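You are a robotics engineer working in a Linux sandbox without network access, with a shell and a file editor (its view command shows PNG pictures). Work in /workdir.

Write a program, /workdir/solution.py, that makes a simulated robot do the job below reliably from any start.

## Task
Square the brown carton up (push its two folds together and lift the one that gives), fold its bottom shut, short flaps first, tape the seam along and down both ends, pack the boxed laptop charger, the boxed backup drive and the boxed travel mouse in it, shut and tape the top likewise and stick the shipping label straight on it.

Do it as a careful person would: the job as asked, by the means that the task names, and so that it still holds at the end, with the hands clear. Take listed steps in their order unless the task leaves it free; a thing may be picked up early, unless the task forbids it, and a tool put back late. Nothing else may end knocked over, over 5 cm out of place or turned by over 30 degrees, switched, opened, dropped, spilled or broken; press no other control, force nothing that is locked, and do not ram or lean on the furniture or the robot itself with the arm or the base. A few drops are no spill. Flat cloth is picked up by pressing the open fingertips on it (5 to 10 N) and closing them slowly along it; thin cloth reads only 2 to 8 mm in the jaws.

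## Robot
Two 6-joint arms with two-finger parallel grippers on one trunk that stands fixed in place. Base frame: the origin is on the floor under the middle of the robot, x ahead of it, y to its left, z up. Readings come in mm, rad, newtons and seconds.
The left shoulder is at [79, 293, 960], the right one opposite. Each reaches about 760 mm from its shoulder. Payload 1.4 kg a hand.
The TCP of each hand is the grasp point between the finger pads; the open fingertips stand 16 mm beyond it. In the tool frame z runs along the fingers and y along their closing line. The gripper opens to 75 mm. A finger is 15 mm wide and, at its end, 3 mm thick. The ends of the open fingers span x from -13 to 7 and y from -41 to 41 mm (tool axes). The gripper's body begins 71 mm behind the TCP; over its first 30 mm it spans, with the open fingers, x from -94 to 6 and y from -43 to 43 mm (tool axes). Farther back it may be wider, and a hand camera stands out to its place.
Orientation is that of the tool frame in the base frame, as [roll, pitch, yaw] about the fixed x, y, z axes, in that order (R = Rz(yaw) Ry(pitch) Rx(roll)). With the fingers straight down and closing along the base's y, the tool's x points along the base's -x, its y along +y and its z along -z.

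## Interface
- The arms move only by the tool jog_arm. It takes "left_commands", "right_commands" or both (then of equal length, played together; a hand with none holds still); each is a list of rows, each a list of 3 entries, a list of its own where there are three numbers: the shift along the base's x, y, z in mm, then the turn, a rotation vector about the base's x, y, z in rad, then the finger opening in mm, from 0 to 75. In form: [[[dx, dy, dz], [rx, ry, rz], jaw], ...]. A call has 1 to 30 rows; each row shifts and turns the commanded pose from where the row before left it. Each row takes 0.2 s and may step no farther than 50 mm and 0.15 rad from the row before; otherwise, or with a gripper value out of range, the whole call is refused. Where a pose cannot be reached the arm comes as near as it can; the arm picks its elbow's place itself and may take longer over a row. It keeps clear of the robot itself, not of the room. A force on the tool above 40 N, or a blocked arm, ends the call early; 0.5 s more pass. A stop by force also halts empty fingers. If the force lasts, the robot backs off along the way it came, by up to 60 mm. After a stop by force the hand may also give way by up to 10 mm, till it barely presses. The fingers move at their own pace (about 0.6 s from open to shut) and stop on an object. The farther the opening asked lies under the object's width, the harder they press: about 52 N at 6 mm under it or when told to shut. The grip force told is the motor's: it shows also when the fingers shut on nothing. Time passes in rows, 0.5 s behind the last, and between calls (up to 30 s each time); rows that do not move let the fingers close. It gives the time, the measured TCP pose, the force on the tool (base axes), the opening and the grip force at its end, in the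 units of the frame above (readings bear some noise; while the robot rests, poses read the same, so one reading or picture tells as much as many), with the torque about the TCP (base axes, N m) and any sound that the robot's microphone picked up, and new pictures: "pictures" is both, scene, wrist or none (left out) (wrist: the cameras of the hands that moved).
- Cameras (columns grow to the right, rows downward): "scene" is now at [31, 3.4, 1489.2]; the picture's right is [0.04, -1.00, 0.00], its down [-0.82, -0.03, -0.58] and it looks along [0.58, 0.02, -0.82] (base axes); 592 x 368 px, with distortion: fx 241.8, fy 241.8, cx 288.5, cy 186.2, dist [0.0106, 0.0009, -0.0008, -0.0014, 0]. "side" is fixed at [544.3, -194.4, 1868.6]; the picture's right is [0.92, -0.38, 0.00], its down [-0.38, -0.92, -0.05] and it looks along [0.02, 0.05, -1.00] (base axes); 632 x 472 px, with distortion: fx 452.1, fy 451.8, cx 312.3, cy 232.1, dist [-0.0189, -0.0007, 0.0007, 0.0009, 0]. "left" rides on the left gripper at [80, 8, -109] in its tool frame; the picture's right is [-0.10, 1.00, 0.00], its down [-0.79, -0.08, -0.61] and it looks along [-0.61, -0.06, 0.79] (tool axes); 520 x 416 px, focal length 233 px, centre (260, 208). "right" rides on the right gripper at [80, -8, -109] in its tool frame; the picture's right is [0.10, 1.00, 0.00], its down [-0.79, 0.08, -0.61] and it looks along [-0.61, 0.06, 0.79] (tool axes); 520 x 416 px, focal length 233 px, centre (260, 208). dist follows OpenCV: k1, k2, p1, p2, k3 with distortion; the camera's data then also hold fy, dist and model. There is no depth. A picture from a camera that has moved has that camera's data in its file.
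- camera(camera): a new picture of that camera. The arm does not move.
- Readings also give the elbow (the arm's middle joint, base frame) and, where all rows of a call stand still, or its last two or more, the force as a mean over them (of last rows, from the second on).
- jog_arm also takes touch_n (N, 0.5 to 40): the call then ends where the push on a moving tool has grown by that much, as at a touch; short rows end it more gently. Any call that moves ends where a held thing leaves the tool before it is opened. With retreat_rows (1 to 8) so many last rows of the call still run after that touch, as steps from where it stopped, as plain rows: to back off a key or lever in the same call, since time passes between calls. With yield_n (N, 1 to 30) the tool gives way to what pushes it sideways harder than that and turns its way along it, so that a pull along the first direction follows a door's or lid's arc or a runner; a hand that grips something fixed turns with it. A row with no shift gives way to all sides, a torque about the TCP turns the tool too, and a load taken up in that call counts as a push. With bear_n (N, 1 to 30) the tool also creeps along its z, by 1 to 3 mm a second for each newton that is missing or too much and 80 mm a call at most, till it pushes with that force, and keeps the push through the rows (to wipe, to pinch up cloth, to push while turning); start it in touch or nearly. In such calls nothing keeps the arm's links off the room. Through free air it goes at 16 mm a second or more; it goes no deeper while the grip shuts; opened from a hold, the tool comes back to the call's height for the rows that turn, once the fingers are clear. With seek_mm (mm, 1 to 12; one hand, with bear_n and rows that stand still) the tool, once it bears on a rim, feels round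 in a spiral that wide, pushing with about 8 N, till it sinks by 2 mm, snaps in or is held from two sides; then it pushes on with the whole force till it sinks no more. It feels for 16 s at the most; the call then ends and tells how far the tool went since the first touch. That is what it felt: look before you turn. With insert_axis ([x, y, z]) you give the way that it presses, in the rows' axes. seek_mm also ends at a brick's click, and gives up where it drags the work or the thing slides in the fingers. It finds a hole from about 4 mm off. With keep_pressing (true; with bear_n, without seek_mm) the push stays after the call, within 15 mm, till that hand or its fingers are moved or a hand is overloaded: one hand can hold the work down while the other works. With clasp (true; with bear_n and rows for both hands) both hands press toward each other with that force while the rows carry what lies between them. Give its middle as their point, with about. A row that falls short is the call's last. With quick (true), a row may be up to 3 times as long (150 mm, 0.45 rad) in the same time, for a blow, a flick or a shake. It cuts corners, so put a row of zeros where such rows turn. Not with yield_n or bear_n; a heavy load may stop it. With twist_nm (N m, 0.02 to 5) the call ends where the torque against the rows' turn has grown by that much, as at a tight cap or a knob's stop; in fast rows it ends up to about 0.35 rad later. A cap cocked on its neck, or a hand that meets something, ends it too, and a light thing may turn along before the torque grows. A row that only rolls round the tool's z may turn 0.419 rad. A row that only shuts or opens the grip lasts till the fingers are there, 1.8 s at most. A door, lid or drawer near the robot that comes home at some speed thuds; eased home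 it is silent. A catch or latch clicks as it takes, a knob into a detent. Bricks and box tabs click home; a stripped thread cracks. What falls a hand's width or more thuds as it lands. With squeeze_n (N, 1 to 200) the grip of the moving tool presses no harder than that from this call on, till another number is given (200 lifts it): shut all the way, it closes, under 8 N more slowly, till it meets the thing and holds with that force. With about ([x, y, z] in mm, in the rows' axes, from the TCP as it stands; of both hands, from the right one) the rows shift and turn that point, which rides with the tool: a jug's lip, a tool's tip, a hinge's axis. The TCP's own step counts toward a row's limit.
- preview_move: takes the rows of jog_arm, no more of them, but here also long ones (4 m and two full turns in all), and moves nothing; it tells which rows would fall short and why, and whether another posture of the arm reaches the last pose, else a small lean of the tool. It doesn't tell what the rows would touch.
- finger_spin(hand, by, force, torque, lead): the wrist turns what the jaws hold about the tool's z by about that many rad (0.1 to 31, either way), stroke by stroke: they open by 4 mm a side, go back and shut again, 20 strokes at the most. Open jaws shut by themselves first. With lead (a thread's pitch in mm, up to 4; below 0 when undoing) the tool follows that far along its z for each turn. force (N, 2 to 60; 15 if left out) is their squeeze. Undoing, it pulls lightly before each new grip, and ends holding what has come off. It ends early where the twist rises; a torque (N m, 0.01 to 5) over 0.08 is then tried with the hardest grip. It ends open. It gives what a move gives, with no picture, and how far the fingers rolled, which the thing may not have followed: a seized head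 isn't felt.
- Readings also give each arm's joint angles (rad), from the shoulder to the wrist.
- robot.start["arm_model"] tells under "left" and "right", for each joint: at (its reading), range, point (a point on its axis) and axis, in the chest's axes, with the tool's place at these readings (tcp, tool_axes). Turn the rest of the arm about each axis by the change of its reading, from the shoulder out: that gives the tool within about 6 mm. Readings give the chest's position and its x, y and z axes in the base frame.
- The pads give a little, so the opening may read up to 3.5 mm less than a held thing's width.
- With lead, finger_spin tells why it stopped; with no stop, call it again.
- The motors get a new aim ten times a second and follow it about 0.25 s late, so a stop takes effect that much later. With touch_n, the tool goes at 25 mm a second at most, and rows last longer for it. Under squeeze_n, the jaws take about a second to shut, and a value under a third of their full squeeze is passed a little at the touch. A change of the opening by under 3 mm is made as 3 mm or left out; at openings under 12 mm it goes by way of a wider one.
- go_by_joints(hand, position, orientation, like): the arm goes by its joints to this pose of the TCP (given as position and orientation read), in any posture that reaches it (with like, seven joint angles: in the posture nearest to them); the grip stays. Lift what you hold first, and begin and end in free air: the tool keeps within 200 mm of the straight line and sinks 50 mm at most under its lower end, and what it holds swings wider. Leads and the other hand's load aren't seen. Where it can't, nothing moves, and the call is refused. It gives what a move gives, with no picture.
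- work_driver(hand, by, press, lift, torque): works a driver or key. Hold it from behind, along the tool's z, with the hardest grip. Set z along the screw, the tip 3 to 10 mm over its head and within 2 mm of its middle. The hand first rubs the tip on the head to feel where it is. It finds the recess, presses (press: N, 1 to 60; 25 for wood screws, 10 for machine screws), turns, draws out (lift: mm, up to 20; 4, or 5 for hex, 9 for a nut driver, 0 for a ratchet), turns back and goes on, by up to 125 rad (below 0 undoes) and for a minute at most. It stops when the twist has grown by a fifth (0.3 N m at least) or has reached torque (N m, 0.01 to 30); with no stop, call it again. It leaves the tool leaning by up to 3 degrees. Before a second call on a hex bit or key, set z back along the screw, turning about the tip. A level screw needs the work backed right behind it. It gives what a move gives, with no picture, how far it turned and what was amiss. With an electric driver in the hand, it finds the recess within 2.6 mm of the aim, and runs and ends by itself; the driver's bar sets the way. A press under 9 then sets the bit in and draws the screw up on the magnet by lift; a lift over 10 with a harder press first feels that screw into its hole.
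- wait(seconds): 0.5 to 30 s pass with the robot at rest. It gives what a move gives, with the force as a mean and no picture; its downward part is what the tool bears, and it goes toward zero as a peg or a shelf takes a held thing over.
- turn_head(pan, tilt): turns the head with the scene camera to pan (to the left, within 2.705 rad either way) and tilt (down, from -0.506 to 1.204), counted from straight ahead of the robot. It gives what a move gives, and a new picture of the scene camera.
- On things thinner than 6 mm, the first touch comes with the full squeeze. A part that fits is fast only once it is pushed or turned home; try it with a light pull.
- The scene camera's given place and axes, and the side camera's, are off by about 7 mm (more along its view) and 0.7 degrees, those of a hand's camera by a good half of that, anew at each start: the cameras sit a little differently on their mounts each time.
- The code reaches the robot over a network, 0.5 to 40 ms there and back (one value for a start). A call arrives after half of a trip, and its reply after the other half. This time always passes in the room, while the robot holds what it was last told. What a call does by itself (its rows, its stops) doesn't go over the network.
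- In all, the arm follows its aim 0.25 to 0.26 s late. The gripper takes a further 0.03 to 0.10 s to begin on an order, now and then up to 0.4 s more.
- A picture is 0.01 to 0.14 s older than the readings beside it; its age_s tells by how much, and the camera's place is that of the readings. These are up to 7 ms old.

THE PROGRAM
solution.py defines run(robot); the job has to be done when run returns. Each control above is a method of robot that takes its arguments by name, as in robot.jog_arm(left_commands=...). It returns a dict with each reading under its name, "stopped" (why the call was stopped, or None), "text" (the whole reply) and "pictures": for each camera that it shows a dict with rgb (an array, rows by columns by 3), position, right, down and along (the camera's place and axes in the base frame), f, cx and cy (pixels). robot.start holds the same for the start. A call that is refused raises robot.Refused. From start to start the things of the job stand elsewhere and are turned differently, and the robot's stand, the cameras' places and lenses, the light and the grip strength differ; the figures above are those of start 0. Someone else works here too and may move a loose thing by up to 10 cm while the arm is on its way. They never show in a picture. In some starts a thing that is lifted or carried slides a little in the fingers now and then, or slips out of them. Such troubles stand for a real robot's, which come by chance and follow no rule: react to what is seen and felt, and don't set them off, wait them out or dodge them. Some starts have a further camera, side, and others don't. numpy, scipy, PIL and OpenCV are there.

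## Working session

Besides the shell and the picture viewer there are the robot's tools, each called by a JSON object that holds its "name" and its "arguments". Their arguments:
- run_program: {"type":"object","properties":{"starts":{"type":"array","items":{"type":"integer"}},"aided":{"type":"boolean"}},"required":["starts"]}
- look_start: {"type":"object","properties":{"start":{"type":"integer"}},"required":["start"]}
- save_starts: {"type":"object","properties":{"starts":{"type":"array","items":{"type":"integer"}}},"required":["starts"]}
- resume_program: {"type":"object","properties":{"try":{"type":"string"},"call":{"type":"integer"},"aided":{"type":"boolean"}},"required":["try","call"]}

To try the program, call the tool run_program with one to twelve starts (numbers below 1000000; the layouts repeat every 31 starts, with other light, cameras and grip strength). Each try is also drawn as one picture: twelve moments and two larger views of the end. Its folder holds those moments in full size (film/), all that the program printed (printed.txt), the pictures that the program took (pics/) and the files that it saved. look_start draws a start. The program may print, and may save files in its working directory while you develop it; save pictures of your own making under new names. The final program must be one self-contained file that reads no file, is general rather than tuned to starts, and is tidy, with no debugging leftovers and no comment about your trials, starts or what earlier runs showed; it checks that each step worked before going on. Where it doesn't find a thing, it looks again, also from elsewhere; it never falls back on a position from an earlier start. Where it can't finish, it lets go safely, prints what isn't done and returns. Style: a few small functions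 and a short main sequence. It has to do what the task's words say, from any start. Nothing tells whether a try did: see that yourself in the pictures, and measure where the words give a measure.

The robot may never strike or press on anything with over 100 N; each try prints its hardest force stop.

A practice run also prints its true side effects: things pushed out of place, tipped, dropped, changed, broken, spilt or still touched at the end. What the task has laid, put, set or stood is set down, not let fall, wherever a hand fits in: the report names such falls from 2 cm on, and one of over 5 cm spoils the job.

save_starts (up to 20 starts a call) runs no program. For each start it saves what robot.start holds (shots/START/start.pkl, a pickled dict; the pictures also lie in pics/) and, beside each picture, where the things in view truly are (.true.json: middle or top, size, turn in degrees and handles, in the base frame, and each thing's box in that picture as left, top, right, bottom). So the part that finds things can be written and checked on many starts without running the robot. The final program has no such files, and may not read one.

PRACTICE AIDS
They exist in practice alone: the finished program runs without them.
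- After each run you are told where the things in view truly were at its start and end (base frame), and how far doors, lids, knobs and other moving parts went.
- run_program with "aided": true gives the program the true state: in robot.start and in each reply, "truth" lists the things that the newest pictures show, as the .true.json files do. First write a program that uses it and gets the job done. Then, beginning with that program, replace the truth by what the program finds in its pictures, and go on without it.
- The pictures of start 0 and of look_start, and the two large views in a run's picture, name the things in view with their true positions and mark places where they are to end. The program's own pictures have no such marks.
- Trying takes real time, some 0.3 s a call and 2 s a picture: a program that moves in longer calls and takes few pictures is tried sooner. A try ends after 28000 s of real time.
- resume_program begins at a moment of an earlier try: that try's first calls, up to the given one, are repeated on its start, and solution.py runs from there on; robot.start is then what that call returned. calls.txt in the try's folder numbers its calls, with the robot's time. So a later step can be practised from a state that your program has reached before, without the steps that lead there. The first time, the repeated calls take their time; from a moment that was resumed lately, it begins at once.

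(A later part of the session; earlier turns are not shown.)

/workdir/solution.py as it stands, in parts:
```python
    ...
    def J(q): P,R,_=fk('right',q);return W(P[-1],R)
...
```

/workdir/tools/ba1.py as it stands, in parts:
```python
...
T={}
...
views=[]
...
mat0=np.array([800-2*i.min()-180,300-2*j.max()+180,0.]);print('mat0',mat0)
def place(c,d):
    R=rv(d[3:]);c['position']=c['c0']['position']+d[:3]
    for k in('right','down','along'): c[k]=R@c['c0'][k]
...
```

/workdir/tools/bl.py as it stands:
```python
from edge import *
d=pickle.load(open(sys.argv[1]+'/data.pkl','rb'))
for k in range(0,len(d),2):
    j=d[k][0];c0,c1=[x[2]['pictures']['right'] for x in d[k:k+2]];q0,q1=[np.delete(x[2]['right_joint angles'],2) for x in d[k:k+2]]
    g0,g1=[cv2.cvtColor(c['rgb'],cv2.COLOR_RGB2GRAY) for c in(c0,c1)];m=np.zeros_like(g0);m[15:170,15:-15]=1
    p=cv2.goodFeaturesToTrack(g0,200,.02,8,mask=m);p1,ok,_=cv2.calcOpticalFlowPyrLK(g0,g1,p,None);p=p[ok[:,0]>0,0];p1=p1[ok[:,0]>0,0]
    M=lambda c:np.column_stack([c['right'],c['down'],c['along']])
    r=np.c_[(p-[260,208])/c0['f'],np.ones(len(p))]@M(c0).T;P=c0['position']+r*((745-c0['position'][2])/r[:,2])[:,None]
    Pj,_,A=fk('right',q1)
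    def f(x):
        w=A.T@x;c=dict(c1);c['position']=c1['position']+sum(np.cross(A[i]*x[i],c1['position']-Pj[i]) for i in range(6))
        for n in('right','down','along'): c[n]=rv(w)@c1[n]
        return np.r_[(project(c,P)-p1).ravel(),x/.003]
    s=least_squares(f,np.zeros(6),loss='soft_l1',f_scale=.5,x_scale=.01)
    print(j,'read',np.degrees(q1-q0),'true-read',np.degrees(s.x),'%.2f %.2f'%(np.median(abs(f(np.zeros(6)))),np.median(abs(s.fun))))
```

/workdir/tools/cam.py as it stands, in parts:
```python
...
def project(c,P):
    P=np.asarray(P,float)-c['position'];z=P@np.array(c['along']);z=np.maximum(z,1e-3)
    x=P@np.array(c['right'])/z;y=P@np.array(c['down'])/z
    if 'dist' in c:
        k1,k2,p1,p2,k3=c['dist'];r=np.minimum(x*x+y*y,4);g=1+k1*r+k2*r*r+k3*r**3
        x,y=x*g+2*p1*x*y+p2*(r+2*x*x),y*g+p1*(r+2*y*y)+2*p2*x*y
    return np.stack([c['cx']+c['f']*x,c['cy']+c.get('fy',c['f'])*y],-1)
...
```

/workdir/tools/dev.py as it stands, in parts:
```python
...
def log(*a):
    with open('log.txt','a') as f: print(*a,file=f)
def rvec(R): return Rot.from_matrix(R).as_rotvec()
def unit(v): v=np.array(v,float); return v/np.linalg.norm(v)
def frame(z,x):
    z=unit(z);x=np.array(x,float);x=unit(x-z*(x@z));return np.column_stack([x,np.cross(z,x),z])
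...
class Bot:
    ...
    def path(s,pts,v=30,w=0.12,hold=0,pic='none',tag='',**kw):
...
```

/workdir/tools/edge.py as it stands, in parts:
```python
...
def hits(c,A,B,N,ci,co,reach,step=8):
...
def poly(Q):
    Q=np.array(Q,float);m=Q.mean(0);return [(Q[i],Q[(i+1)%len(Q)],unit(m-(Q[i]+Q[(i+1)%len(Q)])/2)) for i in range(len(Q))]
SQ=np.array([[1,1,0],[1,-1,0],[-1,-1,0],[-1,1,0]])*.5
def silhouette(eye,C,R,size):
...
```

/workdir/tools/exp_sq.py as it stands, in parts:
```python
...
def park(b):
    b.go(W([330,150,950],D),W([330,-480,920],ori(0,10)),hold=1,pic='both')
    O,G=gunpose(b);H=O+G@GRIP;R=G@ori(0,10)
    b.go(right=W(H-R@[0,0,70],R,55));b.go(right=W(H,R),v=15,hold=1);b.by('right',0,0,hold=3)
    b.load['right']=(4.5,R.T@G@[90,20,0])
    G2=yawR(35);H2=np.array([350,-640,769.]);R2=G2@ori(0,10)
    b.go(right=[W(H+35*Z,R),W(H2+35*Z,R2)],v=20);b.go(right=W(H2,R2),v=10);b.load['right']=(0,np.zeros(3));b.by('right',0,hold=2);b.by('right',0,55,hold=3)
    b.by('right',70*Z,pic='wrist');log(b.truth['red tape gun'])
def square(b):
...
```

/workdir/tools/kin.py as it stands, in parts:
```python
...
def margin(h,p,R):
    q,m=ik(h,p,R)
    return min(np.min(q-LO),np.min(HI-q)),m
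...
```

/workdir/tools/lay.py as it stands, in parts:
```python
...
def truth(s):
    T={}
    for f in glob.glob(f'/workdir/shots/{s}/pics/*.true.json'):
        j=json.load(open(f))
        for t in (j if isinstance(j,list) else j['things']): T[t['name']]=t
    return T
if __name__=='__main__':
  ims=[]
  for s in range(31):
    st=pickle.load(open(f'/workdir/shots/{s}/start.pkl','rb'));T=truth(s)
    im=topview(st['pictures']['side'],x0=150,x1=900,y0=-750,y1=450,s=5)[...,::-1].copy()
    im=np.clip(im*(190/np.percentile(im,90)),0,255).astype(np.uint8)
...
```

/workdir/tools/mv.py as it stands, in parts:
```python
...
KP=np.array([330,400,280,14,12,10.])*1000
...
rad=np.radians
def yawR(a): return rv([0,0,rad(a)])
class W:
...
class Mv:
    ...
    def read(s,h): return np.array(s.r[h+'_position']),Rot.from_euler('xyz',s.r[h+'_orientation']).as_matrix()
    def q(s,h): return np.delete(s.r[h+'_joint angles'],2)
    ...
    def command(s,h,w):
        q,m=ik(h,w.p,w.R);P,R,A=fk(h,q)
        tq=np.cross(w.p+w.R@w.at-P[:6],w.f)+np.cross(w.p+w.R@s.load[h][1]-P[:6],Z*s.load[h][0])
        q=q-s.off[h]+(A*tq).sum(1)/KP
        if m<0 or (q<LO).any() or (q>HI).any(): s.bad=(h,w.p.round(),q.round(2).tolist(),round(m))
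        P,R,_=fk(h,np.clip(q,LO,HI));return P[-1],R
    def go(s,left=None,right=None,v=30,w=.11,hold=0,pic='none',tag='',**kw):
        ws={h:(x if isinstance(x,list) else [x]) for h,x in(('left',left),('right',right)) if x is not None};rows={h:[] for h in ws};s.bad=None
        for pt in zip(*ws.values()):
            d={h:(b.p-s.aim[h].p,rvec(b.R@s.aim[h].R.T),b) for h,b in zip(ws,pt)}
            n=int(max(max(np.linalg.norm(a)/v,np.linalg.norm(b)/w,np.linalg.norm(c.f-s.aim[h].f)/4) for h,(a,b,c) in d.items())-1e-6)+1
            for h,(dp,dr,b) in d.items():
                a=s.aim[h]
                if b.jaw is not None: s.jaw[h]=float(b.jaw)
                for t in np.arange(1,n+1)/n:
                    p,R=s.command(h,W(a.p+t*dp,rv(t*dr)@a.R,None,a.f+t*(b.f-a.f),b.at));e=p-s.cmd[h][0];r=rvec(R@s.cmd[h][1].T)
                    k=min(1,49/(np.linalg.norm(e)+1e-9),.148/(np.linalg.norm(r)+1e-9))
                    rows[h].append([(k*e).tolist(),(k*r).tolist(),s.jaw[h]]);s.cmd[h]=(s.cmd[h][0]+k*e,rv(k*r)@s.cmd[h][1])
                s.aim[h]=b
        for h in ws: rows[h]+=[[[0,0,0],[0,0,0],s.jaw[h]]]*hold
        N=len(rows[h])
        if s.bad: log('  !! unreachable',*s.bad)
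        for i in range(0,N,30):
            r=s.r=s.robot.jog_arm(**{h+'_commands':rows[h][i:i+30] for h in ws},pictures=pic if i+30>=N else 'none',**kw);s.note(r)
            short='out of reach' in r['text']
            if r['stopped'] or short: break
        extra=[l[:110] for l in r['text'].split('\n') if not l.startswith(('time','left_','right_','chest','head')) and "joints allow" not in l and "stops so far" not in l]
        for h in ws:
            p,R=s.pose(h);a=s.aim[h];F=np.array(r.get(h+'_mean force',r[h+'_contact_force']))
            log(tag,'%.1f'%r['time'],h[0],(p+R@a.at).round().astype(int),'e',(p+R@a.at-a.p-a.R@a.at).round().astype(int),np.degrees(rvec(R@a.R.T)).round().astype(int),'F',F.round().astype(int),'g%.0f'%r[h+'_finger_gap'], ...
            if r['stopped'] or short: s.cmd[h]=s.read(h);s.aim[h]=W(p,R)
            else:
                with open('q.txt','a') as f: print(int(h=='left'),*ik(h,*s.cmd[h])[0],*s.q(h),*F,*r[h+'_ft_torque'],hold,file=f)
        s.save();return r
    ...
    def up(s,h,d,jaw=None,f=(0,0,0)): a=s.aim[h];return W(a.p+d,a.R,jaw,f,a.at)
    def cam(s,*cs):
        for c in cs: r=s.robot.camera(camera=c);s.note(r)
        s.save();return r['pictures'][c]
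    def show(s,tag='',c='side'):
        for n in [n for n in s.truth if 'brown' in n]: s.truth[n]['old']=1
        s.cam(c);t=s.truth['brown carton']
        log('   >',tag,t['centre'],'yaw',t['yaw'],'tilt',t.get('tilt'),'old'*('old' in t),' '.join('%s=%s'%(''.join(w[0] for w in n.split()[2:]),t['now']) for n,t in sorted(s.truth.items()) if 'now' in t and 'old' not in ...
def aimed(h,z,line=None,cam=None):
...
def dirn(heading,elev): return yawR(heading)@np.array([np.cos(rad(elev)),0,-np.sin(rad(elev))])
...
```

```bash
cd /workdir/tools && python3 bl.py $(ls -d ../runs/* | tail -1)
```

```text
0 read [0.   0.   0.17 0.   0.   0.  ] true-read [ 0.04  0.02  0.01 -0.02 -0.02 -0.02] 0.59 0.32
1 read [-0.11 -0.69  0.17  0.11  0.    0.  ] true-read [ 0.12 -0.04  0.    0.   -0.02 -0.17] 1.34 0.95
2 read [-0.11  0.23 -0.4   0.    0.    0.  ] true-read [ 0.05 -0.04 -0.01  0.04 -0.04 -0.05] 0.70 0.25
3 read [ 0.    0.11  0.   -0.69  0.    0.  ] true-read [ 0.05 -0.05 -0.08  0.01 -0.04  0.04] 0.74 0.36
4 read [ 0.11  0.17 -0.63  0.17 -0.8   0.  ] true-read [-0.06 -0.01 -0.   -0.01 -0.14  0.05] 0.67 0.34
5 read [ 0.   -0.11 -0.11  0.    0.   -1.15] true-read [ 0.04 -0.01 -0.02  0.03  0.02 -0.02] 0.34 0.22
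0 read [-0.11  0.   -0.23  0.    0.    0.  ] true-read [-0.14 -0.04  0.06 -0.03  0.03  0.09] 0.93 0.08
1 read [ 0.29 -0.17 -0.17  0.    0.    0.11] true-read [-0.03 -0.06  0.02 -0.09 -0.03 -0.  ] 0.57 0.11
2 read [-0.11  0.11 -0.46  0.    0.    0.  ] true-read [-0.03 -0.03  0.03 -0.09  0.01  0.03] 0.31 0.15
3 read [-0.11 -0.11  0.11 -1.78  0.    0.11] true-read [ 0.07 -0.13  0.03 -0.03 -0.03  0.02] 0.91 0.16
4 read [-0.06 -0.11  0.    0.   -1.09  0.11] true-read [ 0.05 -0.01  0.02 -0.03 -0.09 -0.04] 0.67 0.17
5 read [ 0.11 -0.23  0.    0.11  0.17 -0.74] true-read [ 0.01  0.02 -0.03  0.03  0.11 -0.  ] 0.33 0.14
```

```bash
cd /workdir/tools && cat > ba3.py <<'E'
src=open('/workdir/tools/ba2.py').read();exec(open('/workdir/tools/ba1.py').read().split('def collect')[0]);exec('def grav'+src.split('def grav')[1].split('def jointmodel')[0])
OBJ=[('boxed laptop charger','blue'),('boxed backup drive','drive'),('boxed travel mouse','orange'),('brown carton',0),('shipping label',0),('mat',0)]
T['mat']=dict(centre=[mat0[0],mat0[1],740],yaw=0)
def opose(k,x):
    t=T[OBJ[k][0]];o=x[4*k:4*k+4];return np.array(t['centre'])+[o[0],o[1],0],rv([0,0,np.radians(t['yaw'])+o[2]])*[1+o[3],1+o[3],1]
def collect(c,x,reach):
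    c['H']=[]
    for k,(n,col) in enumerate(OBJ):
        C,R=opose(k,x);t=T[n];Ri=np.linalg.inv(R)
        if col: H=[hits(c,A,B,N,col,'ground',reach) for A,B,N in silhouette(c['position'],C,R,t['size'])]
        elif n=='mat': H=[hits(c,A,B,N,'mat','table',reach) for A,B,N in poly(SQ*360@R.T+C)]
        elif k==4: H=[hits(c,A,B,N,'white','dark',reach) for A,B,N in poly(SQ*t['size']@R.T+C)]
        else: H=[hits(c,C+R@a,C+R@b,R@N,'card','ground',reach) for a,b,N in[([47,121.5,10.5],[252,121.5,10.5],[0,-1,0]),([47,-121.5,10.5],[252,-121.5,10.5],[0,1,0]),([252,-121,10.5],[252,121,10.5],[-1,0,0]),([-102,-117,5.5],[-102,117,5.5],[1,0,0])] if (Ri@(c['position']-C)-a)@N>0]
        H=np.vstack(H+[np.zeros((0,7))]);H[:,:3]=(H[:,:3]-C)@Ri.T;c['H'].append(H)
    c['HH']=np.vstack(c['H'])
def resid(c,O): return ((project(c,np.vstack([H[:,:3]@R.T+C for H,(C,R) in zip(c['H'],O)]))-c['HH'][:,3:5])*c['HH'][:,5:]).sum(1)
for c in views[1:]: c['fk']=fk(c['h'],c['q']);c['f0']=c['f']
def jm(c,x):
    P,R0,A=c['fk'];q=c['q'];d=x[:6]+x[12:18]*c['g']+x[18:24]*np.tanh(c['g']/.1)+x[24:30]*np.sin(q)+x[30:36]*np.cos(q)+x[36:42]*c['dir'];pos=c['c0']['position']+R0@x[6:9];Rr=rv(R0@x[9:12])
    for j in range(5,-1,-1):
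        B=np.column_stack([unit(np.cross(A[j],P[j+1]-P[j]+1e-3)),unit(np.cross(A[j],np.cross(A[j],P[j+1]-P[j]+1e-3))),A[j]]) if j else np.eye(3)
        r=rv(A[j]*d[j]+B[:,:2]@x[42+2*j:44+2*j]);pos=P[j]+r@(pos-P[j])+B@x[54+3*j:57+3*j];Rr=r@Rr
    c['f']=c['f0']*(1+x[72])
    return np.r_[pos-c['c0']['position'],rvec(Rr)]
u=[int(a)+1e-9 for a in sys.argv[2]]
sa=np.r_[[.04]*6,[4]*3,[.007]*3,np.array([.005]*3+[.03]*3)*u[0],[.01*u[1]]*6,[.02*u[2]]*12,[.005*u[3]]*6,[.01*u[4]]*12,[3*u[5]]*18,.01*u[6]]
sig=np.r_[[1,1,.01,1e-9]*3,1,1,.01,.003,1,1,.01,1e-9,30,30,.1,.01,[7]*3,[.012]*3,sa,sa];x=sig*0
def f(x,hs=('scene','left','right')):
    O=[opose(k,x) for k in range(6)];out=[]
    for c in views:
        if c['h'] in hs: place(c,x[24:30] if c['h']=='scene' else jm(c,x[30:103] if c['h']=='left' else x[103:]));c['res']=resid(c,O) if 'H' in c else 0
        out.append(c['res'])
    return np.hstack(out)
for reach in(25,12,6,4,4):
    f(x)
    for c in views: collect(c,x,reach)
    for it in range(2):
        r=f(x);J=np.array([(f(x+1e-3*sig*e)-r)/1e-3 if sig@e>1e-7 else 0*r for e in np.eye(len(x))]).T;w=1/(1+(r/(reach/4))**2)/10
        x=x+sig*np.linalg.solve(J.T@(J*w[:,None])+np.eye(len(x)),-J.T@(w*r)-x/sig)
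print(sys.argv[1:],'med %.2f'%np.median(abs(f(x))),'p90 %.2f'%np.percentile(abs(f(x)),90),'mat',x[20:24]*[1,1,57,360])
if len(sys.argv)>3:
  for y in(x[30:103],x[103:]):
    print('off',np.degrees(y[:6]),'mount',y[6:9],np.degrees(y[9:12]))
    for i,(n,a,b) in enumerate([('flex',12,18),('sign',18,24),('sin',24,36),('dir',36,42),('tilt',42,54),('len',54,72),('f',72,73)]):
        if u[i]>.1: print('   ',n,y[a:b]*(1 if n=='len' else 100 if n=='f' else 57.3))
E
for u in 0000000 1100000 0010000 0001000 0000100 0000010 0000001 1111111; do echo $u; done | OMP_NUM_THREADS=1 xargs -P2 -I{} python3 ba3.py ../runs/009_start6 {} | grep med
```

```text
['../runs/009_start6', '0000000'] med 0.49 p90 1.56 mat [13.26  0.23 -0.16  0.25]
['../runs/009_start6', '1100000'] med 0.42 p90 1.44 mat [13.21 -0.72 -0.15  0.58]
['../runs/009_start6', '0010000'] med 0.35 p90 1.05 mat [13.21 -0.91 -0.11  0.13]
['../runs/009_start6', '0001000'] med 0.43 p90 1.38 mat [13.46  0.51 -0.04 -0.68]
['../runs/009_start6', '0000100'] med 0.44 p90 1.37 mat [13.93 -0.28 -0.04  0.84]
['../runs/009_start6', '0000010'] med 0.36 p90 1.11 mat [13.21 -1.12 -0.13  0.5 ]
['../runs/009_start6', '0000001'] med 0.48 p90 1.54 mat [13.34  0.11 -0.16  0.33]
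['../runs/009_start6', '1111111'] med 0.24 p90 0.74 mat [13.78 -1.06  0.01  0.62]
```

```bash
cd /workdir/tools && sed -i 's/np.sin(q)+x\[30:36\]\*np.cos(q)/np.sin(NH*q)+x[30:36]*np.cos(NH*q)/; s/^u=\[int/NH=float(os.environ.get("NH",1))\nu=[int/; s/^OBJ=/import os\nOBJ=/; s/print(sys.argv\[1:\],/print(sys.argv[1:],NH,/' ba3.py && for n in 2 3 4 6 8 12; do echo $n; done | OMP_NUM_THREADS=1 xargs -P2 -I{} env NH={} python3 ba3.py ../runs/009_start6 0010000 | grep med
```

```text
['../runs/009_start6', '0010000'] 2.0 med 0.33 p90 1.03 mat [13.19 -0.95 -0.09  0.14]
['../runs/009_start6', '0010000'] 3.0 med 0.34 p90 1.06 mat [13.27 -0.99 -0.08  0.18]
['../runs/009_start6', '0010000'] 4.0 med 0.34 p90 1.05 mat [13.47 -0.95 -0.09  0.39]
['../runs/009_start6', '0010000'] 6.0 med 0.39 p90 1.08 mat [13.57 -0.56 -0.08 -0.  ]
['../runs/009_start6', '0010000'] 12.0 med 0.38 p90 1.22 mat [13.47 -0.26 -0.08 -0.21]
['../runs/009_start6', '0010000'] 8.0 med 0.38 p90 1.18 mat [13.92 -0.4   0.02  0.27]
```

```bash
cd /workdir/tools && cat >> ba3.py <<'E'
O=[opose(k,x) for k in range(6)];out=[]
for c in views[1:]:
    y=(x[30:103] if c['h']=='left' else x[103:])
    def g(d): yy=y.copy();yy[:6]+=d;place(c,jm(c,yy));return resid(c,O)
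    d=np.zeros(6)
    for it in range(4):
        r=g(d);J=np.array([(g(d+1e-5*e)-r)/1e-5 for e in np.eye(6)]).T;w=1/(1+(r/.7)**2)/1.
        d=d+np.linalg.solve(J.T@(J*w[:,None])+np.eye(6)/.002**2,-J.T@(w*r)-d/.002**2)
    dP=fk(c['h'],c['q']+y[:6]+d)[0][-1]-fk(c['h'],c['q']+y[:6])[0][-1]
    out.append(np.r_[np.median(abs(g(d))),np.degrees(d),dP])
    if len(sys.argv)>4: print(c['h'][0],out[-1],c['dir'].astype(int))
print('rms',np.sqrt(np.mean(np.square(out),0)))
E
OMP_NUM_THREADS=1 python3 ba3.py ../runs/009_start6 0000000 1 > /tmp/o & OMP_NUM_THREADS=1 python3 ba3.py ../runs/009_start1 0000000 1 1 | cut -c1-130; wait; cat /tmp/o
```

```text
mat0 [498. -80.   0.]
['../runs/009_start1', '0000000', '1', '1'] 1.0 med 0.63 p90 1.98 mat [ 4.18  2.14 -0.08 -3.24]
off [ 1.15 -0.8   1.06 -2.58  1.63  3.36] mount [ 6.32  1.5  -7.48] [ 0.09  0.05 -0.13]
off [-0.27  0.64 -0.06 -2.22 -1.39 -0.12] mount [-0.78 -1.03 -6.8 ] [-0.1  -0.34  0.03]
l [ 0.45 -0.02 -0.05 -0.03 -0.05  0.05  0.08  0.37  0.09  0.63] [0 0 0 0 0 0]
l [ 0.38 -0.01  0.02  0.01 -0.08  0.21 -0.15  0.52  0.57  0.06] [-1 -1  1 -1 -1  1]
l [ 0.38  0.19 -0.18 -0.02  0.04 -0.14 -0.01 -1.02 -1.61  1.35] [ 1  1 -1  1  1  1]
l [ 0.19  0.01  0.1   0.03 -0.06 -0.05 -0.04  0.   -0.29 -0.96] [ 1  1 -1  1  1  1]
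l [ 0.26  0.17 -0.16 -0.02 -0.01 -0.09  0.13 -0.51 -1.22  0.77] [ 1 -1  1 -1  1  1]
l [ 0.18  0.06 -0.05 -0.06 -0.05 -0.22  0.13 -0.5  -1.21  0.49] [ 1  1 -1  1  1  1]
l [ 0.19 -0.11 -0.   -0.01 -0.05 -0.08  0.13  0.57  0.19  0.11] [-1  1 -1  1 -1 -1]
l [ 0.23 -0.21 -0.03  0.08  0.12  0.11 -0.09  0.25  2.16 -0.35] [-1  1 -1  1 -1  1]
l [ 0.22 -0.16 -0.1   0.04  0.04  0.07 -0.05  0.17  1.31  0.34] [-1 -1  1 -1 -1 -1]
l [ 0.35 -0.08  0.13  0.09 -0.01  0.03 -0.05  0.14  0.84 -1.39] [ 1  1 -1  1  1 -1]
l [ 0.53 -0.22  0.02  0.08  0.03 -0.04  0.02  0.39  1.62 -0.6 ] [ 1 -1  1 -1  1  1]
l [ 0.32  0.09 -0.03  0.01 -0.03  0.08 -0.06 -0.05 -0.46  0.28] [-1 -1  1 -1 -1 -1]
l [ 0.26  0.01 -0.12  0.02  0.06  0.01 -0.14 -0.3   0.22  0.54] [-1 -1 -1  1  1  1]
l [ 0.2   0.05 -0.19  0.06  0.1  -0.18  0.08 -0.96 -0.46  0.64] [ 1 -1  1 -1  1  1]
r [ 0.38  0.01 -0.29  0.07  0.02 -0.01 -0.05 -0.3  -0.06  0.89] [0 0 0 0 0 0]
r [ 0.43  0.03 -0.01  0.   -0.04  0.07  0.06  0.11  0.03  0.13] [-1  1 -1  1  1 -1]
r [ 0.57  0.12 -0.12  0.01  0.03  0.13 -0.15 -0.18  0.5   0.84] [ 1  1  1 -1 -1 -1]
r [ 0.34 -0.02  0.    0.08  0.06 -0.   -0.05 -0.38 -0.52 -0.48] [ 1  1 -1  1  1  1]
r [ 0.3  -0.3   0.04  0.08  0.01 -0.1   0.27  1.25 -1.77 -0.71] [ 1  1 -1  1  1  1]
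r [ 0.47  0.05  0.2   0.06 -0.14  0.14  0.02  0.2   0.12 -1.8 ] [-1  1 -1  1 -1 -1]
r [ 0.27 -0.03 -0.06  0.04 -0.01 -0.01  0.14 -0.06 -0.2   0.06] [ 1 -1  1 -1  1  1]
r [ 0.33 -0.15 -0.1   0.15  0.04  0.03  0.19  0.41 -1.29 -0.25] [-1  1 -1  1 -1  1]
r [ 0.32  0.03  0.02 -0.08 -0.2   0.11 -0.02  1.24 -0.03  0.44] [-1 -1  1 -1 -1 -1]
r [ 0.29  0.06 -0.04  0.01 -0.05 -0.06 -0.02 -0.14  0.59  0.23] [ 1  1 -1  1  1  1]
r [ 0.51  0.12 -0.01  0.05  0.07  0.12 -0.   -0.82  0.24 -0.23] [ 1  1 -1  1 -1 -1]
r [ 0.42  0.28 -0.03  0.06  0.09  0.03 -0.07 -1.61  1.31 -0.24] [-1 -1  1 -1  1 -1]
r [ 0.31  0.12  0.02  0.02 -0.01  0.09 -0.17 -0.36  0.26 -0.29] [-1 -1  1 -1 -1  1]
r [ 0.37  0.   -0.24  0.15 -0.    0.01  0.06 -0.44 -0.32  0.54] [ 1 -1  1 -1  1  1]
rms [0.35 0.13 0.12 0.06 0.07 0.1  0.11 0.62 0.92 0.7 ]
mat0 [536. -30.   0.]
['../runs/009_start6', '0000000', '1'] 1.0 med 0.49 p90 1.56 mat [13.26  0.23 -0.16  0.25]
off [-0.2   1.07 -0.9   2.39  2.01  0.83] mount [-2.17 -3.75 -0.  ] [0.06 0.16 0.06]
off [-0.18  0.12  0.2  -0.98 -0.71 -0.22] mount [ 4.77  1.85 -4.07] [ 0.21 -0.57 -0.06]
rms [0.29 0.1  0.1  0.06 0.06 0.07 0.08 0.46 0.73 0.58]
```

```bash
cd /workdir
cat > solution.py <<'E'
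import sys; sys.path.insert(0,'/workdir/tools')
from mv import *
from exp_sq import park,gunpose
def square(b):
    t=b.truth['brown carton'];u=yawR(t['yaw'])[:,0];C=np.array(t['centre'])*[1,1,0]+740*Z;a=np.cross(Z,u)
    A=C-107*u;P=C+107*u+2*Z
    RL=frame(dirn(t['yaw'],57),-a)
    def V(th,f,out=0):
        th=rad(th);d=u*np.cos(th)+Z*np.sin(th);n=u*np.sin(th)-Z*np.cos(th)
        el=max(50,np.degrees(np.arccos(22*np.sin(th)/34))*(th>np.pi/2));R=frame(dirn(t['yaw']+180,el),-a)
        at=np.array([-3,17*np.sign(-R[2,1]),16]);k=min(22,2+np.degrees(th)/2)
        return T(P+(153-k)*d+2*n+out*u,R,34,f,at)
    s=V(1.5,0*Z,15)
    b.go(T(A-10*u+60*Z,RL,0),W(s.p+60*Z,s.R,34))
    b.go(T(A-8*u+2*Z,RL,0,-2*Z),W(s.p,s.R,None,-1*Z,s.at),v=12,hold=1)
    b.go(T(A-4*u+2*Z,RL,0,-3*Z+6*u),V(1.5,-6*u-Z),v=5,hold=1);b.show()
    for th in(10,20,30,45,60,75,90):
        f=-7*u if th<30 else -3*u-(10*Z if th==90 else 0)
        b.go(right=V(th,f),v=10);b.show(th)
    b.go(left=T(A-110*u+90*Z,RL))
    for th,f in((105,10),(120,7),(136,7),(120,5),(105,5),(90,3)):
        b.go(right=V(th,-f*Z),v=10);b.show(th)
    b.go(right=b.up('right',60*u+40*Z),v=15,hold=2);b.show()
def tipup(b):
    t=b.truth['brown carton'];e=-yawR(t['yaw'])[:,0];f=np.cross(e,Z);c=np.array(t['centre'])*[1,1,0]+818.5*Z
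    c1=np.array([450,-170,861.5]);turn=100-np.degrees(np.arctan2(e[1],e[0]));lam=rad(35)
    RL=frame(-e*np.cos(lam)+f*np.sin(lam),f);RR=frame(e*np.cos(rad(50))-Z*np.sin(rad(50)),-f)
    def hands(s,F,out=0,up=0,dz=0):
        a=s*np.pi/2;Q=yawR(turn*s);M=Q@rv(e*a);m=c+s*(c1-c);m[2]=740+78.5*np.cos(a)+121.5*np.sin(a)+up
        p=m+M@(38*Z)+dz*Z;E=Q@e
        return T(p+(108.5+out)*E,M@RL,44,-F*E,(-7,0,16)),T(p-(108.5+out)*E,Q@RR,0,F*E)
    b.go(*hands(0,0,35,dz=60));b.go(*hands(0,0,15),v=20);b.go(*hands(0,0,0),v=6);b.go(*hands(0,7),v=6,hold=1);b.show()
    b.go(*hands(0,7,up=12),v=6);b.show()
    for s in(.25,.5,.75,1): b.go(*hands(s,7,up=12),v=15,w=.08);b.show(s)
    b.go(*hands(1,7,up=-2),v=5,hold=1);b.show()
    b.go(*hands(1,0,4),v=5);b.go(*hands(1,0,40),v=12);b.show();b.cam('scene')
    b.mem['c']=c1
def run(robot):
    b=Mv(robot);b.off={'left':rad([1.15,-.8,1.06,-2.58,1.63,3.36]),'right':rad([-.27,.64,-.06,-2.22,-1.39,-.12])}
    park(b);square(b);tipup(b)
E
```

```text
(no output)
```

{"name": "run_program", "arguments": {"starts": [1], "aided": true}}

```text
start 1: the program ran to its end; ended at 62 s after 63 calls; force stops 0; side effects: none; picture: runs/016_start1/film.png
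truly, at the start (base frame, mm): brown carton middle [450.0, -115.0, 742.0], turned -90.0 degrees; boxed laptop charger middle [350.0, 186.0, 757.0], turned 62.0 degrees; brown carton inside top [410.0, -115.0, 818.0], turned -90.0 degrees; boxed backup drive middle [489.0, 132.0, 752.0], turned -122.0 degrees; boxed travel mouse middle [402.0, 323.0, 758.0], turned 32.0 degrees; shipping label middle [614.0, 120.0, 815.0], turned -90.0 degrees; brown carton left bottom flap middle [370.0, -85.0, 748.0], turned to 0.0 degrees (shut 90.0, open 0.0); brown carton front bottom flap middle [366.0, -115.0, 742.0], turned to 0.0 degrees (shut 90.0, open 0.0); brown carton left wall middle [450.0, -85.0, 748.0], turned to 2.0 degrees (shut 90.0, open 0.0); brown carton back bottom flap middle [366.0, -265.0, 751.0], turned to 0.0 degrees (shut 90.0, open 0.0); brown carton back wall middle [450.0, -265.0, 751.0], turned to 178.0 degrees (shut 90.0, open 0.0); brown carton left top flap middle [530.0, -85.0, 748.0], turned to 0.0 degrees (shut 90.0, open 0.0); brown carton front top flap middle [534.0, -115.0, 742.0], turned to 0.0 degrees (shut 90.0, open 0.0); brown carton back top flap middle [534.0, -265.0, 751.0], turned to 0.0 degrees (shut 90.0, open 0.0); label feeder middle [640.0, 120.0, 777.0], turned -90.0 degrees
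truly, at the end (base frame, mm): brown carton middle [451.0, -113.0, 742.0], turned -90.0 degrees; boxed laptop charger middle [350.0, 186.0, 757.0], turned 62.0 degrees; brown carton inside top [411.0, -113.0, 818.0], turned -90.0 degrees; boxed backup drive middle [489.0, 132.0, 752.0], turned -122.0 degrees; boxed travel mouse middle [402.0, 323.0, 758.0], turned 32.0 degrees; shipping label middle [614.0, 120.0, 815.0], turned -90.0 degrees; brown carton right top flap middle [531.0, -293.0, 744.0], turned to -0.0 degrees (shut 90.0, open 0.0); brown carton back top flap middle [535.0, -263.0, 751.0], turned to 0.0 degrees (shut 90.0, open 0.0); brown carton left wall middle [451.0, -83.0, 748.0], turned to 2.0 degrees (shut 90.0, open 0.0); brown carton back wall middle [451.0, -263.0, 751.0], turned to 178.0 degrees (shut 90.0, open 0.0); brown carton left top flap middle [531.0, -83.0, 748.0], turned to 0.0 degrees (shut 90.0, open 0.0); brown carton left bottom flap middle [371.0, -83.0, 748.0], turned to 0.0 degrees (shut 90.0, open 0.0); brown carton front top flap middle [535.0, -113.0, 742.0], turned to 0.0 degrees (shut 90.0, open 0.0); brown carton front bottom flap middle [367.0, -113.0, 742.0], turned to 0.0 degrees (shut 90.0, open 0.0); brown carton back bottom flap middle [367.0, -263.0, 751.0], turned to 0.0 degrees (shut 90.0, open 0.0); label feeder middle [640.0, 120.0, 777.0], turned -90.0 degrees
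truly, parts that move: brown carton left bottom flap turns from 90 (shut) to 0 (open) degrees: 0 at the start, 0 to 0 on the way, 0 at the end; brown carton front bottom flap turns from 90 (shut) to 0 (open) degrees: 0 at the start, 0 to 0 on the way, 0 at the end; brown carton left wall turns from 90 (shut) to 0 (open) degrees: 2 at the start, 2 to 2 on the way, 2 at the end; brown carton back bottom flap turns from 90 (shut) to 0 (open) degrees: 0 at the start, 0 to 0 on the way, 0 at the end; brown carton back wall turns from 90 (shut) to 0 (open) degrees: 178 at the start, 178 to 178 on the way, 178 at the end; brown carton left top flap turns from 90 (shut) to 0 (open) degrees: 0 at the start, 0 to 0 on the way, 0 at the end; brown carton front top flap turns from 90 (shut) to 0 (open) degrees: 0 at the start, 0 to 0 on the way, 0 at the end; brown carton back top flap turns from 90 (shut) to 0 (open) degrees: 0 at the start, 0 to 0 on the way, 0 at the end
```

```bash
cd /workdir && tools/lg 200 | tail -n +5 | sed -E 's/ [a-z]{3}=-?0( |$)/ /g; s/ [a-z]{3}=-?0( |$)/ /g; s/ [a-z]{3}=-?0( |$)/ /g'
```

```text
 8 r [412 -516 754] e [-2 1 0] [0 0 0] F [1 -1 3] g22 
 10.3 r [351 -641 791] e [-1 -3 3] [-1 0 -2] F [-1 2 -4] g22 
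 11.7 r [353 -639 758] e [1 -1 4] [0 0 0] F [0 0 -2] g22 
 12.8 r [352 -638 756] e [0 1 3] [0 0 0] F [-1 0 2] g22 
 14.3 r [353 -639 755] e [1 -1 2] [0 0 0] F [0 0 1] g55 
 15.4 r [355 -642 821] e [2 -3 -3] [-1 -1 0] F [0 0 0] g55 
{'name': 'red tape gun', 'centre': [396, -585, 769], 'size': [307, 125, 58], 'yaw': 34, 'tilt': 0, 'foot_top_z': [740, 798], 'handles': [[328, -652, 769]]}
 18 l [447 7 797] e [-3 5 -3] [2 0 0] F [-2 0 0] g0 
 18 r [447 -380 812] e [0 -6 -3] [-1 -1 1] F [-2 1 0] g34 
 19.8 l [449 5 741] e [-1 5 -1] [1 0 0] F [0 0 2] g0 
 19.8 r [449 -390 742] e [-1 -3 -1] [-1 0 1] F [2 0 0] g34 
 21.2 l [451 -11 745] e [1 -7 3] [-2 -1 -1] F [0 1 1] g0 
 21.2 r [448 -362 747] e [-2 10 3] [3 1 -1] F [-2 -1 0] g34 
 > [451, -112, 742] yaw -90 tilt 0 lw=2 
 22.3 r [449 -350 771] e [-1 16 5] [4 1 -1] F [1 -1 -2] g34 
 > 10 [451, -112, 742] yaw -90 tilt 0 lw=2 
 23.5 r [449 -338 794] e [-1 17 6] [4 1 -1] F [2 -1 -1] g34 
 > 20 [451, -113, 742] yaw -90 tilt 0 lw=2 
 24.7 r [450 -331 812] e [0 10 3] [3 1 -1] F [2 0 0] g34 
 > 30 [451, -113, 742] yaw -90 tilt 0 lw=2 
 26 r [448 -308 835] e [-2 8 2] [2 1 0] F [2 -1 0] g34 
 > 45 [451, -113, 742] yaw -90 tilt 0 lw=2 
 27.4 r [447 -283 856] e [-3 6 1] [2 1 0] F [1 0 0] g34 
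 > 60 [451, -113, 742] yaw -90 tilt 0 lw=2 
 28.8 r [447 -251 870] e [-3 6 2] [2 1 0] F [2 0 0] g34 
 > 75 [451, -113, 742] yaw -90 tilt 0 lw=2 
 30.1 r [453 -229 861] e [3 -5 -12] [-2 -1 1] F [2 0 0] g34 
 > 90 [451, -113, 742] yaw -90 tilt 0 lw=2 
 31.7 l [455 102 825] e [5 0 -5] [0 0 1] F [-1 1 0] g0 
 33 r [454 -204 854] e [4 -14 -15] [-4 -1 2] F [2 -1 0] g34 
 > 105 [451, -113, 742] yaw -90 tilt 0 lw=2 
 34.4 r [451 -167 846] e [1 -9 -10] [-2 -1 1] F [2 0 0] g34 
 > 120 [451, -113, 742] yaw -90 tilt 0 lw=2 
 35.7 r [450 -135 829] e [0 -6 -5] [-2 -1 1] F [-2 0 1] g34 
 > 136 [451, -113, 742] yaw -90 tilt 0 lw=2 
 37.1 r [454 -166 847] e [4 -8 -10] [-3 -1 0] F [2 0 -1] g34 
 > 120 [451, -113, 742] yaw -90 tilt 0 lw=2 
 38.5 r [453 -199 857] e [3 -9 -12] [-3 -1 0] F [0 0 -1] g34 
 > 105 [451, -113, 742] yaw -90 tilt 0 lw=2 
 39.8 r [452 -229 869] e [2 -5 -4] [-2 -1 0] F [-2 1 0] g34 
 > 90 [451, -113, 742] yaw -90 tilt 0 lw=2 
 41.8 r [450 -284 913] e [0 0 0] [-1 0 0] F [-2 1 0] g34 
 > [451, -113, 742] yaw -90 tilt 0 lw=2 
 !! unreachable left [448. 48. 916.] [0.48, 0.69, 2.56, -1.63, 1.09, -1.63] 313
 47.6 l [452 34 883] e [1 3 -34] [3 8 1] F [0 0 1] g44 
 47.6 r [450 -260 916] e [-1 -3 -1] [-1 0 0] F [0 0 1] g0 
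 !! unreachable left [448. 28. 856.] [0.54, 0.99, 2.43, -1.8, 1.14, -1.63] 283
 48.9 l [440 18 777] e [-11 8 -79] [9 16 0] F [0 1 1] g44 
 48.9 r [449 -240 859] e [-2 -4 3] [-1 0 0] F [-1 -1 1] g0 
 !! unreachable left [448. 13. 856.] [0.58, 0.99, 2.4, -1.77, 1.19, -1.63] 276
 50 l [442 1 784] e [-9 5 -72] [9 14 0] F [1 0 1] g44 
 50 r [451 -225 854] e [0 -3 -2] [-1 0 1] F [1 -1 0] g0 
 !! unreachable left [448. 13. 856.] [0.59, 0.99, 2.39, -1.77, 1.11, -1.63] 276
 51.2 l [433 -12 787] e [-18 -8 -70] [8 14 -4] F [0 1 0] g44 
 51.2 r [450 -210 863] e [-1 12 7] [4 1 -1] F [2 0 1] g0 
 > [451, -113, 742] yaw -90 tilt 0 lw=2 
 !! unreachable left [448. 13. 868.] [0.59, 0.93, 2.41, -1.74, 1.11, -1.63] 281
 52.1 l [433 -13 805] e [-18 -9 -63] [7 12 -4] F [0 0 0] g44 
 52.1 r [452 -210 874] e [1 12 6] [4 1 -1] F [0 0 -2] g0 
 > [451, -113, 742] yaw -90 tilt 0 lw=2 
 !! unreachable left [449. 10. 876.] [0.6, 0.83, 2.43, -1.61, 1.12, -1.58] 285
 53.9 l [449 -33 916] e [-11 -15 10] [-2 -2 -5] F [0 1 -2] g44 
 53.9 r [470 -221 917] e [0 14 11] [4 1 -1] F [-1 1 -1] g0 
 > 0.25 [451, -113, 742] yaw -90 tilt 0 lw=2 
 !! unreachable right [488. -257. 933.] [-0.11, 1.03, 0.61, 1.73, 0.83, -0.25] 9
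 55.6 l [465 -47 934] e [-3 -16 14] [-3 -3 -4] F [0 -1 -2] g44 
 55.6 r [524 -234 922] e [38 13 2] [4 -9 -1] F [0 1 0] g0 
 > 0.5 [451, -113, 742] yaw -90 tilt 0 lw=2 
 !! unreachable right [501. -269. 921.] [-0.12, 1.25, 0.24, 1.93, 0.85, -0.32] -8
 57.1 l [474 -59 928] e [3 -15 20] [-4 -4 -3] F [-2 2 0] g44 
 57.1 r [574 -251 897] e [74 7 -12] [2 -21 -1] F [0 -1 0] g0 
 > 0.75 [451, -113, 742] yaw -90 tilt 0 lw=2 
 !! unreachable right [508. -280. 886.] [-0.14, 1.32, 0.24, 1.9, 0.86, -0.4] -14
 58.7 l [476 -69 890] e [8 -13 17] [-3 -5 -2] F [-3 1 1] g44 
 58.7 r [571 -262 862] e [65 8 -12] [2 -20 -1] F [0 0 1] g0 
 > 1 [451, -113, 742] yaw -90 tilt 0 lw=2 
 !! unreachable right [508. -280. 872.] [-0.14, 1.35, 0.24, 1.88, 0.86, -0.4] -11
 60.1 l [472 -69 874] e [3 -12 14] [-3 -3 -2] F [0 -1 1] g44 
 60.1 r [566 -262 848] e [60 8 -12] [2 -18 -1] F [-1 0 0] g0 
 > [451, -113, 742] yaw -90 tilt 0 lw=2 
 !! unreachable right [509. -284. 874.] [-0.15, 1.35, 0.24, 1.85, 0.94, -0.42] -13
 61.1 l [469 -55 862] e [1 -2 0] [-1 -1 -1] F [1 -2 -1] g44 
 61.1 r [563 -282 835] e [57 -8 -26] [-2 -17 0] F [0 0 -1] g0 
 !! unreachable right [515. -320. 874.] [-0.22, 1.35, 0.24, 1.89, 0.96, -0.5] -28
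 62.3 l [466 -16 859] e [4 1 -2] [0 0 1] F [3 -1 -1] g44 
 62.3 r [565 -321 831] e [52 -11 -30] [-4 -20 -1] F [-1 0 -1] g0 
 > [451, -113, 742] yaw -90 tilt 0 lw=2 
```

```bash
cd /workdir/tools && cat > s2.py <<'E'
from mv import *
import itertools
def mg(h,w):
    a,r=margin(h,w.p,w.R);return min(np.degrees(a),r/2)
# states: half height, half depth at start
def lefts(c,psi,lam,a0,hs,off):
    e=yawR(psi)[:,0];f=np.cross(e,Z);l=rv(e*rad(a0))@f;R=frame(-e*np.cos(rad(lam))+l*np.sin(rad(lam)),l);out=[]
    for s in(0,.33,.66,1):
        a=s*np.pi/2;M=rv(e*a);p=np.r_[c,740+hs[0]*np.cos(a)+hs[1]*np.sin(a)+10*(0<s<1)]+M@(off[0]*Z+off[1]*f)
        out+=[T(p+(108.5+o)*e,M@R,44,at=(-7,0,16)) for o in((0,30) if s in(0,1) else(0,))]
    return out
for psi in(80,90,100,110):
  for c in((440,-130),(440,-170),(440,-210),(480,-130),(480,-170),(480,-210),(520,-170)):
    res=[]
    for lam,a0 in itertools.product((10,20,30,40),(0,15,30,45)):
        res.append((round(min(mg('left',w) for w in lefts(c,psi,lam,a0,(78.5,121.5),(25,0))+lefts(c,psi,lam,a0,(78.5,45),(25,0)))),lam,a0))
    print(psi,c,sorted(res)[::-1][:4],'|',[r for r in res if r[1:] in((40,30),(40,15),(30,30))])
E
python3 s2.py
```

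```text
80 (440, -130) [(9, 20, 15), (8, 10, 15), (7, 30, 15), (7, 10, 30)] | [(-15, 30, 30), (-2, 40, 15), (-26, 40, 30)]
80 (440, -170) [(10, 20, 15), (10, 10, 15), (8, 10, 30), (6, 30, 15)] | [(-18, 30, 30), (-7, 40, 15), (-31, 40, 30)]
80 (440, -210) [(13, 10, 15), (12, 20, 15), (10, 10, 30), (7, 10, 45)] | [(-22, 30, 30), (-14, 40, 15), (-38, 40, 30)]
80 (480, -130) [(7, 10, 15), (6, 10, 0), (0, 20, 0), (-4, 20, 15)] | [(-36, 30, 30), (-20, 40, 15), (-45, 40, 30)]
80 (480, -170) [(9, 10, 15), (8, 10, 0), (3, 20, 0), (-1, 30, 0)] | [(-38, 30, 30), (-25, 40, 15), (-51, 40, 30)]
80 (480, -210) [(12, 10, 15), (11, 10, 0), (6, 20, 0), (3, 30, 0)] | [(-41, 30, 30), (-32, 40, 15), (-57, 40, 30)]
80 (520, -170) [(7, 10, 0), (-3, 20, 0), (-8, 10, 15), (-10, 30, 0)] | [(-58, 30, 30), (-44, 40, 15), (-70, 40, 30)]
90 (440, -130) [(16, 30, 30), (12, 20, 45), (12, 20, 30), (8, 10, 45)] | [(16, 30, 30), (-2, 40, 15), (3, 40, 30)]
90 (440, -170) [(18, 30, 30), (13, 20, 45), (13, 20, 30), (12, 10, 45)] | [(18, 30, 30), (3, 40, 15), (-1, 40, 30)]
90 (440, -210) [(16, 20, 30), (16, 10, 45), (15, 20, 45), (14, 30, 30)] | [(14, 30, 30), (8, 40, 15), (-7, 40, 30)]
90 (480, -130) [(16, 20, 30), (10, 10, 30), (8, 10, 45), (5, 40, 15)] | [(1, 30, 30), (5, 40, 15), (-16, 40, 30)]
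90 (480, -170) [(17, 20, 30), (14, 10, 30), (11, 10, 45), (7, 30, 15)] | [(-2, 30, 30), (2, 40, 15), (-21, 40, 30)]
90 (480, -210) [(17, 20, 30), (17, 10, 30), (14, 10, 45), (11, 30, 15)] | [(-6, 30, 30), (-5, 40, 15), (-26, 40, 30)]
90 (520, -170) [(14, 20, 15), (14, 10, 15), (13, 10, 30), (10, 10, 45)] | [(-22, 30, 30), (-17, 40, 15), (-40, 40, 30)]
100 (440, -130) [(19, 30, 45), (17, 40, 30), (15, 40, 45), (15, 20, 45)] | [(8, 30, 30), (-5, 40, 15), (17, 40, 30)]
100 (440, -170) [(22, 40, 30), (21, 30, 45), (18, 20, 45), (13, 30, 30)] | [(13, 30, 30), (1, 40, 15), (22, 40, 30)]
100 (440, -210) [(23, 30, 45), (22, 40, 30), (21, 20, 45), (17, 30, 30)] | [(17, 30, 30), (8, 40, 15), (22, 40, 30)]
100 (480, -130) [(19, 30, 45), (15, 30, 30), (15, 20, 45), (14, 40, 30)] | [(15, 30, 30), (1, 40, 15), (14, 40, 30)]
100 (480, -170) [(18, 30, 45), (18, 30, 30), (18, 20, 45), (12, 10, 45)] | [(18, 30, 30), (6, 40, 15), (10, 40, 30)]
100 (480, -210) [(22, 30, 30), (22, 20, 45), (15, 20, 30), (15, 10, 45)] | [(22, 30, 30), (12, 40, 15), (4, 40, 30)]
100 (520, -170) [(19, 10, 45), (18, 20, 30), (17, 20, 45), (12, 30, 30)] | [(12, 30, 30), (10, 40, 15), (-9, 40, 30)]
110 (440, -130) [(26, 40, 45), (23, 30, 45), (19, 40, 30), (8, 20, 45)] | [(6, 30, 30), (-3, 40, 15), (19, 40, 30)]
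110 (440, -170) [(28, 40, 45), (27, 30, 45), (25, 40, 30), (12, 30, 30)] | [(12, 30, 30), (4, 40, 15), (25, 40, 30)]
110 (440, -210) [(31, 40, 30), (31, 30, 45), (30, 40, 45), (18, 30, 30)] | [(18, 30, 30), (12, 40, 15), (31, 40, 30)]
110 (480, -130) [(26, 40, 45), (23, 30, 45), (22, 40, 30), (14, 20, 45)] | [(11, 30, 30), (1, 40, 15), (22, 40, 30)]
110 (480, -170) [(28, 40, 30), (26, 40, 45), (26, 30, 45), (17, 20, 45)] | [(16, 30, 30), (8, 40, 15), (28, 40, 30)]
110 (480, -210) [(30, 40, 30), (29, 30, 45), (21, 30, 30), (21, 20, 45)] | [(21, 30, 30), (15, 40, 15), (30, 40, 30)]
110 (520, -170) [(25, 30, 45), (23, 20, 45), (21, 30, 30), (19, 40, 30)] | [(21, 30, 30), (12, 40, 15), (19, 40, 30)]
```

```bash
cd /workdir && python3 - <<'E'
s=open('tools/mv.py').read()
s=s.replace("if m<0 or (q<LO).any() or (q>HI).any(): s.bad=(h,w.p.round(),q.round(2).tolist(),round(m))","k=min(m/2,np.degrees(min((q-LO).min(),(HI-q).min())))\n        if k<(s.bad[0] if s.bad else 5): s.bad=(round(k),h,w.p.round(),q.round(2).tolist(),round(m))")
s=s.replace("'  !! unreachable'","'  !! margin'")
s=s.replace("if 'now' in t and 'old' not in t and 'back wall' not in n)","if 'now' in t and 'old' not in t and 'back wall' not in n and 'right wall' not in n and abs(t['now'])>1.5)")
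s+='''
class Fake:
    def __init__(s,truth=()):
        s.p={'left':np.array([330,150,950.]),'right':np.array([330,-400,950.])};s.R={h:D for h in s.p};s.t=0;s.truth=list(truth);s.start=s.rep()
    def rep(s):
        r=dict(time=s.t,stopped=None,text='',truth=s.truth,pictures=dict(side=0,scene=0,left=0,right=0))
        for h in s.p: r.update({h+'_position':s.p[h],h+'_orientation':Rot.from_matrix(s.R[h]).as_euler('xyz'),h+'_joint angles':np.insert(ik(h,s.p[h],s.R[h])[0],2,0),h+'_contact_force':[0,0,0],h+'_ft_torque':[0,0,0],h+'_finger_gap':0})
        return r
    def jog_arm(s,**k):
        for h in s.p:
            for d,w,j in k.get(h+'_commands',[]): s.p[h]=s.p[h]+d;s.R[h]=rv(w)@s.R[h]
        s.t+=1;return s.rep()
    def camera(s,**k): return s.rep()
    def wait(s,**k): return s.rep()
def dry(fn,truth=(),**mem):
    os.chdir('/tmp');open('log.txt','w');b=Mv(Fake(truth));b.save=lambda:0;b.show=lambda *a,**k:0;b.mem.update(mem);fn(b)
    L=open('log.txt').read().split('\\n');print('\\n'.join(l+' '+L[i+1][:12] for i,l in enumerate(L) if '!!' in l) or 'dry ok')
'''
open('tools/mv.py','w').write(s)
s=open('solution.py').read()
s=s.replace("""W(s.p,s.R,None,-1*Z,s.at),v=12,hold=1)
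    b.go(T(A-4*u+2*Z,RL,0,-3*Z+6*u),V(1.5,-6*u-Z),v=5,hold=1);b.show()""","""W(s.p-3*Z,s.R,None,-1*Z,s.at),v=12,hold=1)
    s=V(1.5,0*Z,-14)
    b.go(T(A-2*u,RL,0,-2*Z),W(s.p-3*Z,s.R,None,-1*Z,s.at),v=5,hold=1);b.show()
    b.go(T(A-4*u+2*Z,RL,0,-3*Z+6*u),V(1.5,-6*u-2*Z,-4),v=5,hold=1);b.show()""")
s=s.replace("c1=np.array([450,-170,861.5]);turn=100-","c1=np.array([450,-190,861.5]);turn=105-").replace("lam=rad(35)","lam=rad(33);l=rv(e*rad(33))@f")
s=s.replace("RL=frame(-e*np.cos(lam)+f*np.sin(lam),f);RR=frame(e*np.cos(rad(50))-Z*np.sin(rad(50)),-f)","RL=frame(-e*np.cos(lam)+l*np.sin(lam),l);RR=frame(e*.72+f*.42-Z*.55,-f)").replace("38*Z","22*Z")
s+='''
if __name__=='__main__':
    tr=[dict(name='brown carton',centre=[450,-115,742],yaw=-90)]
    dry(lambda b:(square(b),tipup(b)),tr)
'''
open('solution.py','w').write(s)
E
python3 solution.py
```

```text
dry ok
```

{"name": "resume_program", "arguments": {"try": "016_start1", "call": 0, "aided": true}}

```text
refused: call: 1 to 63 in that try
```

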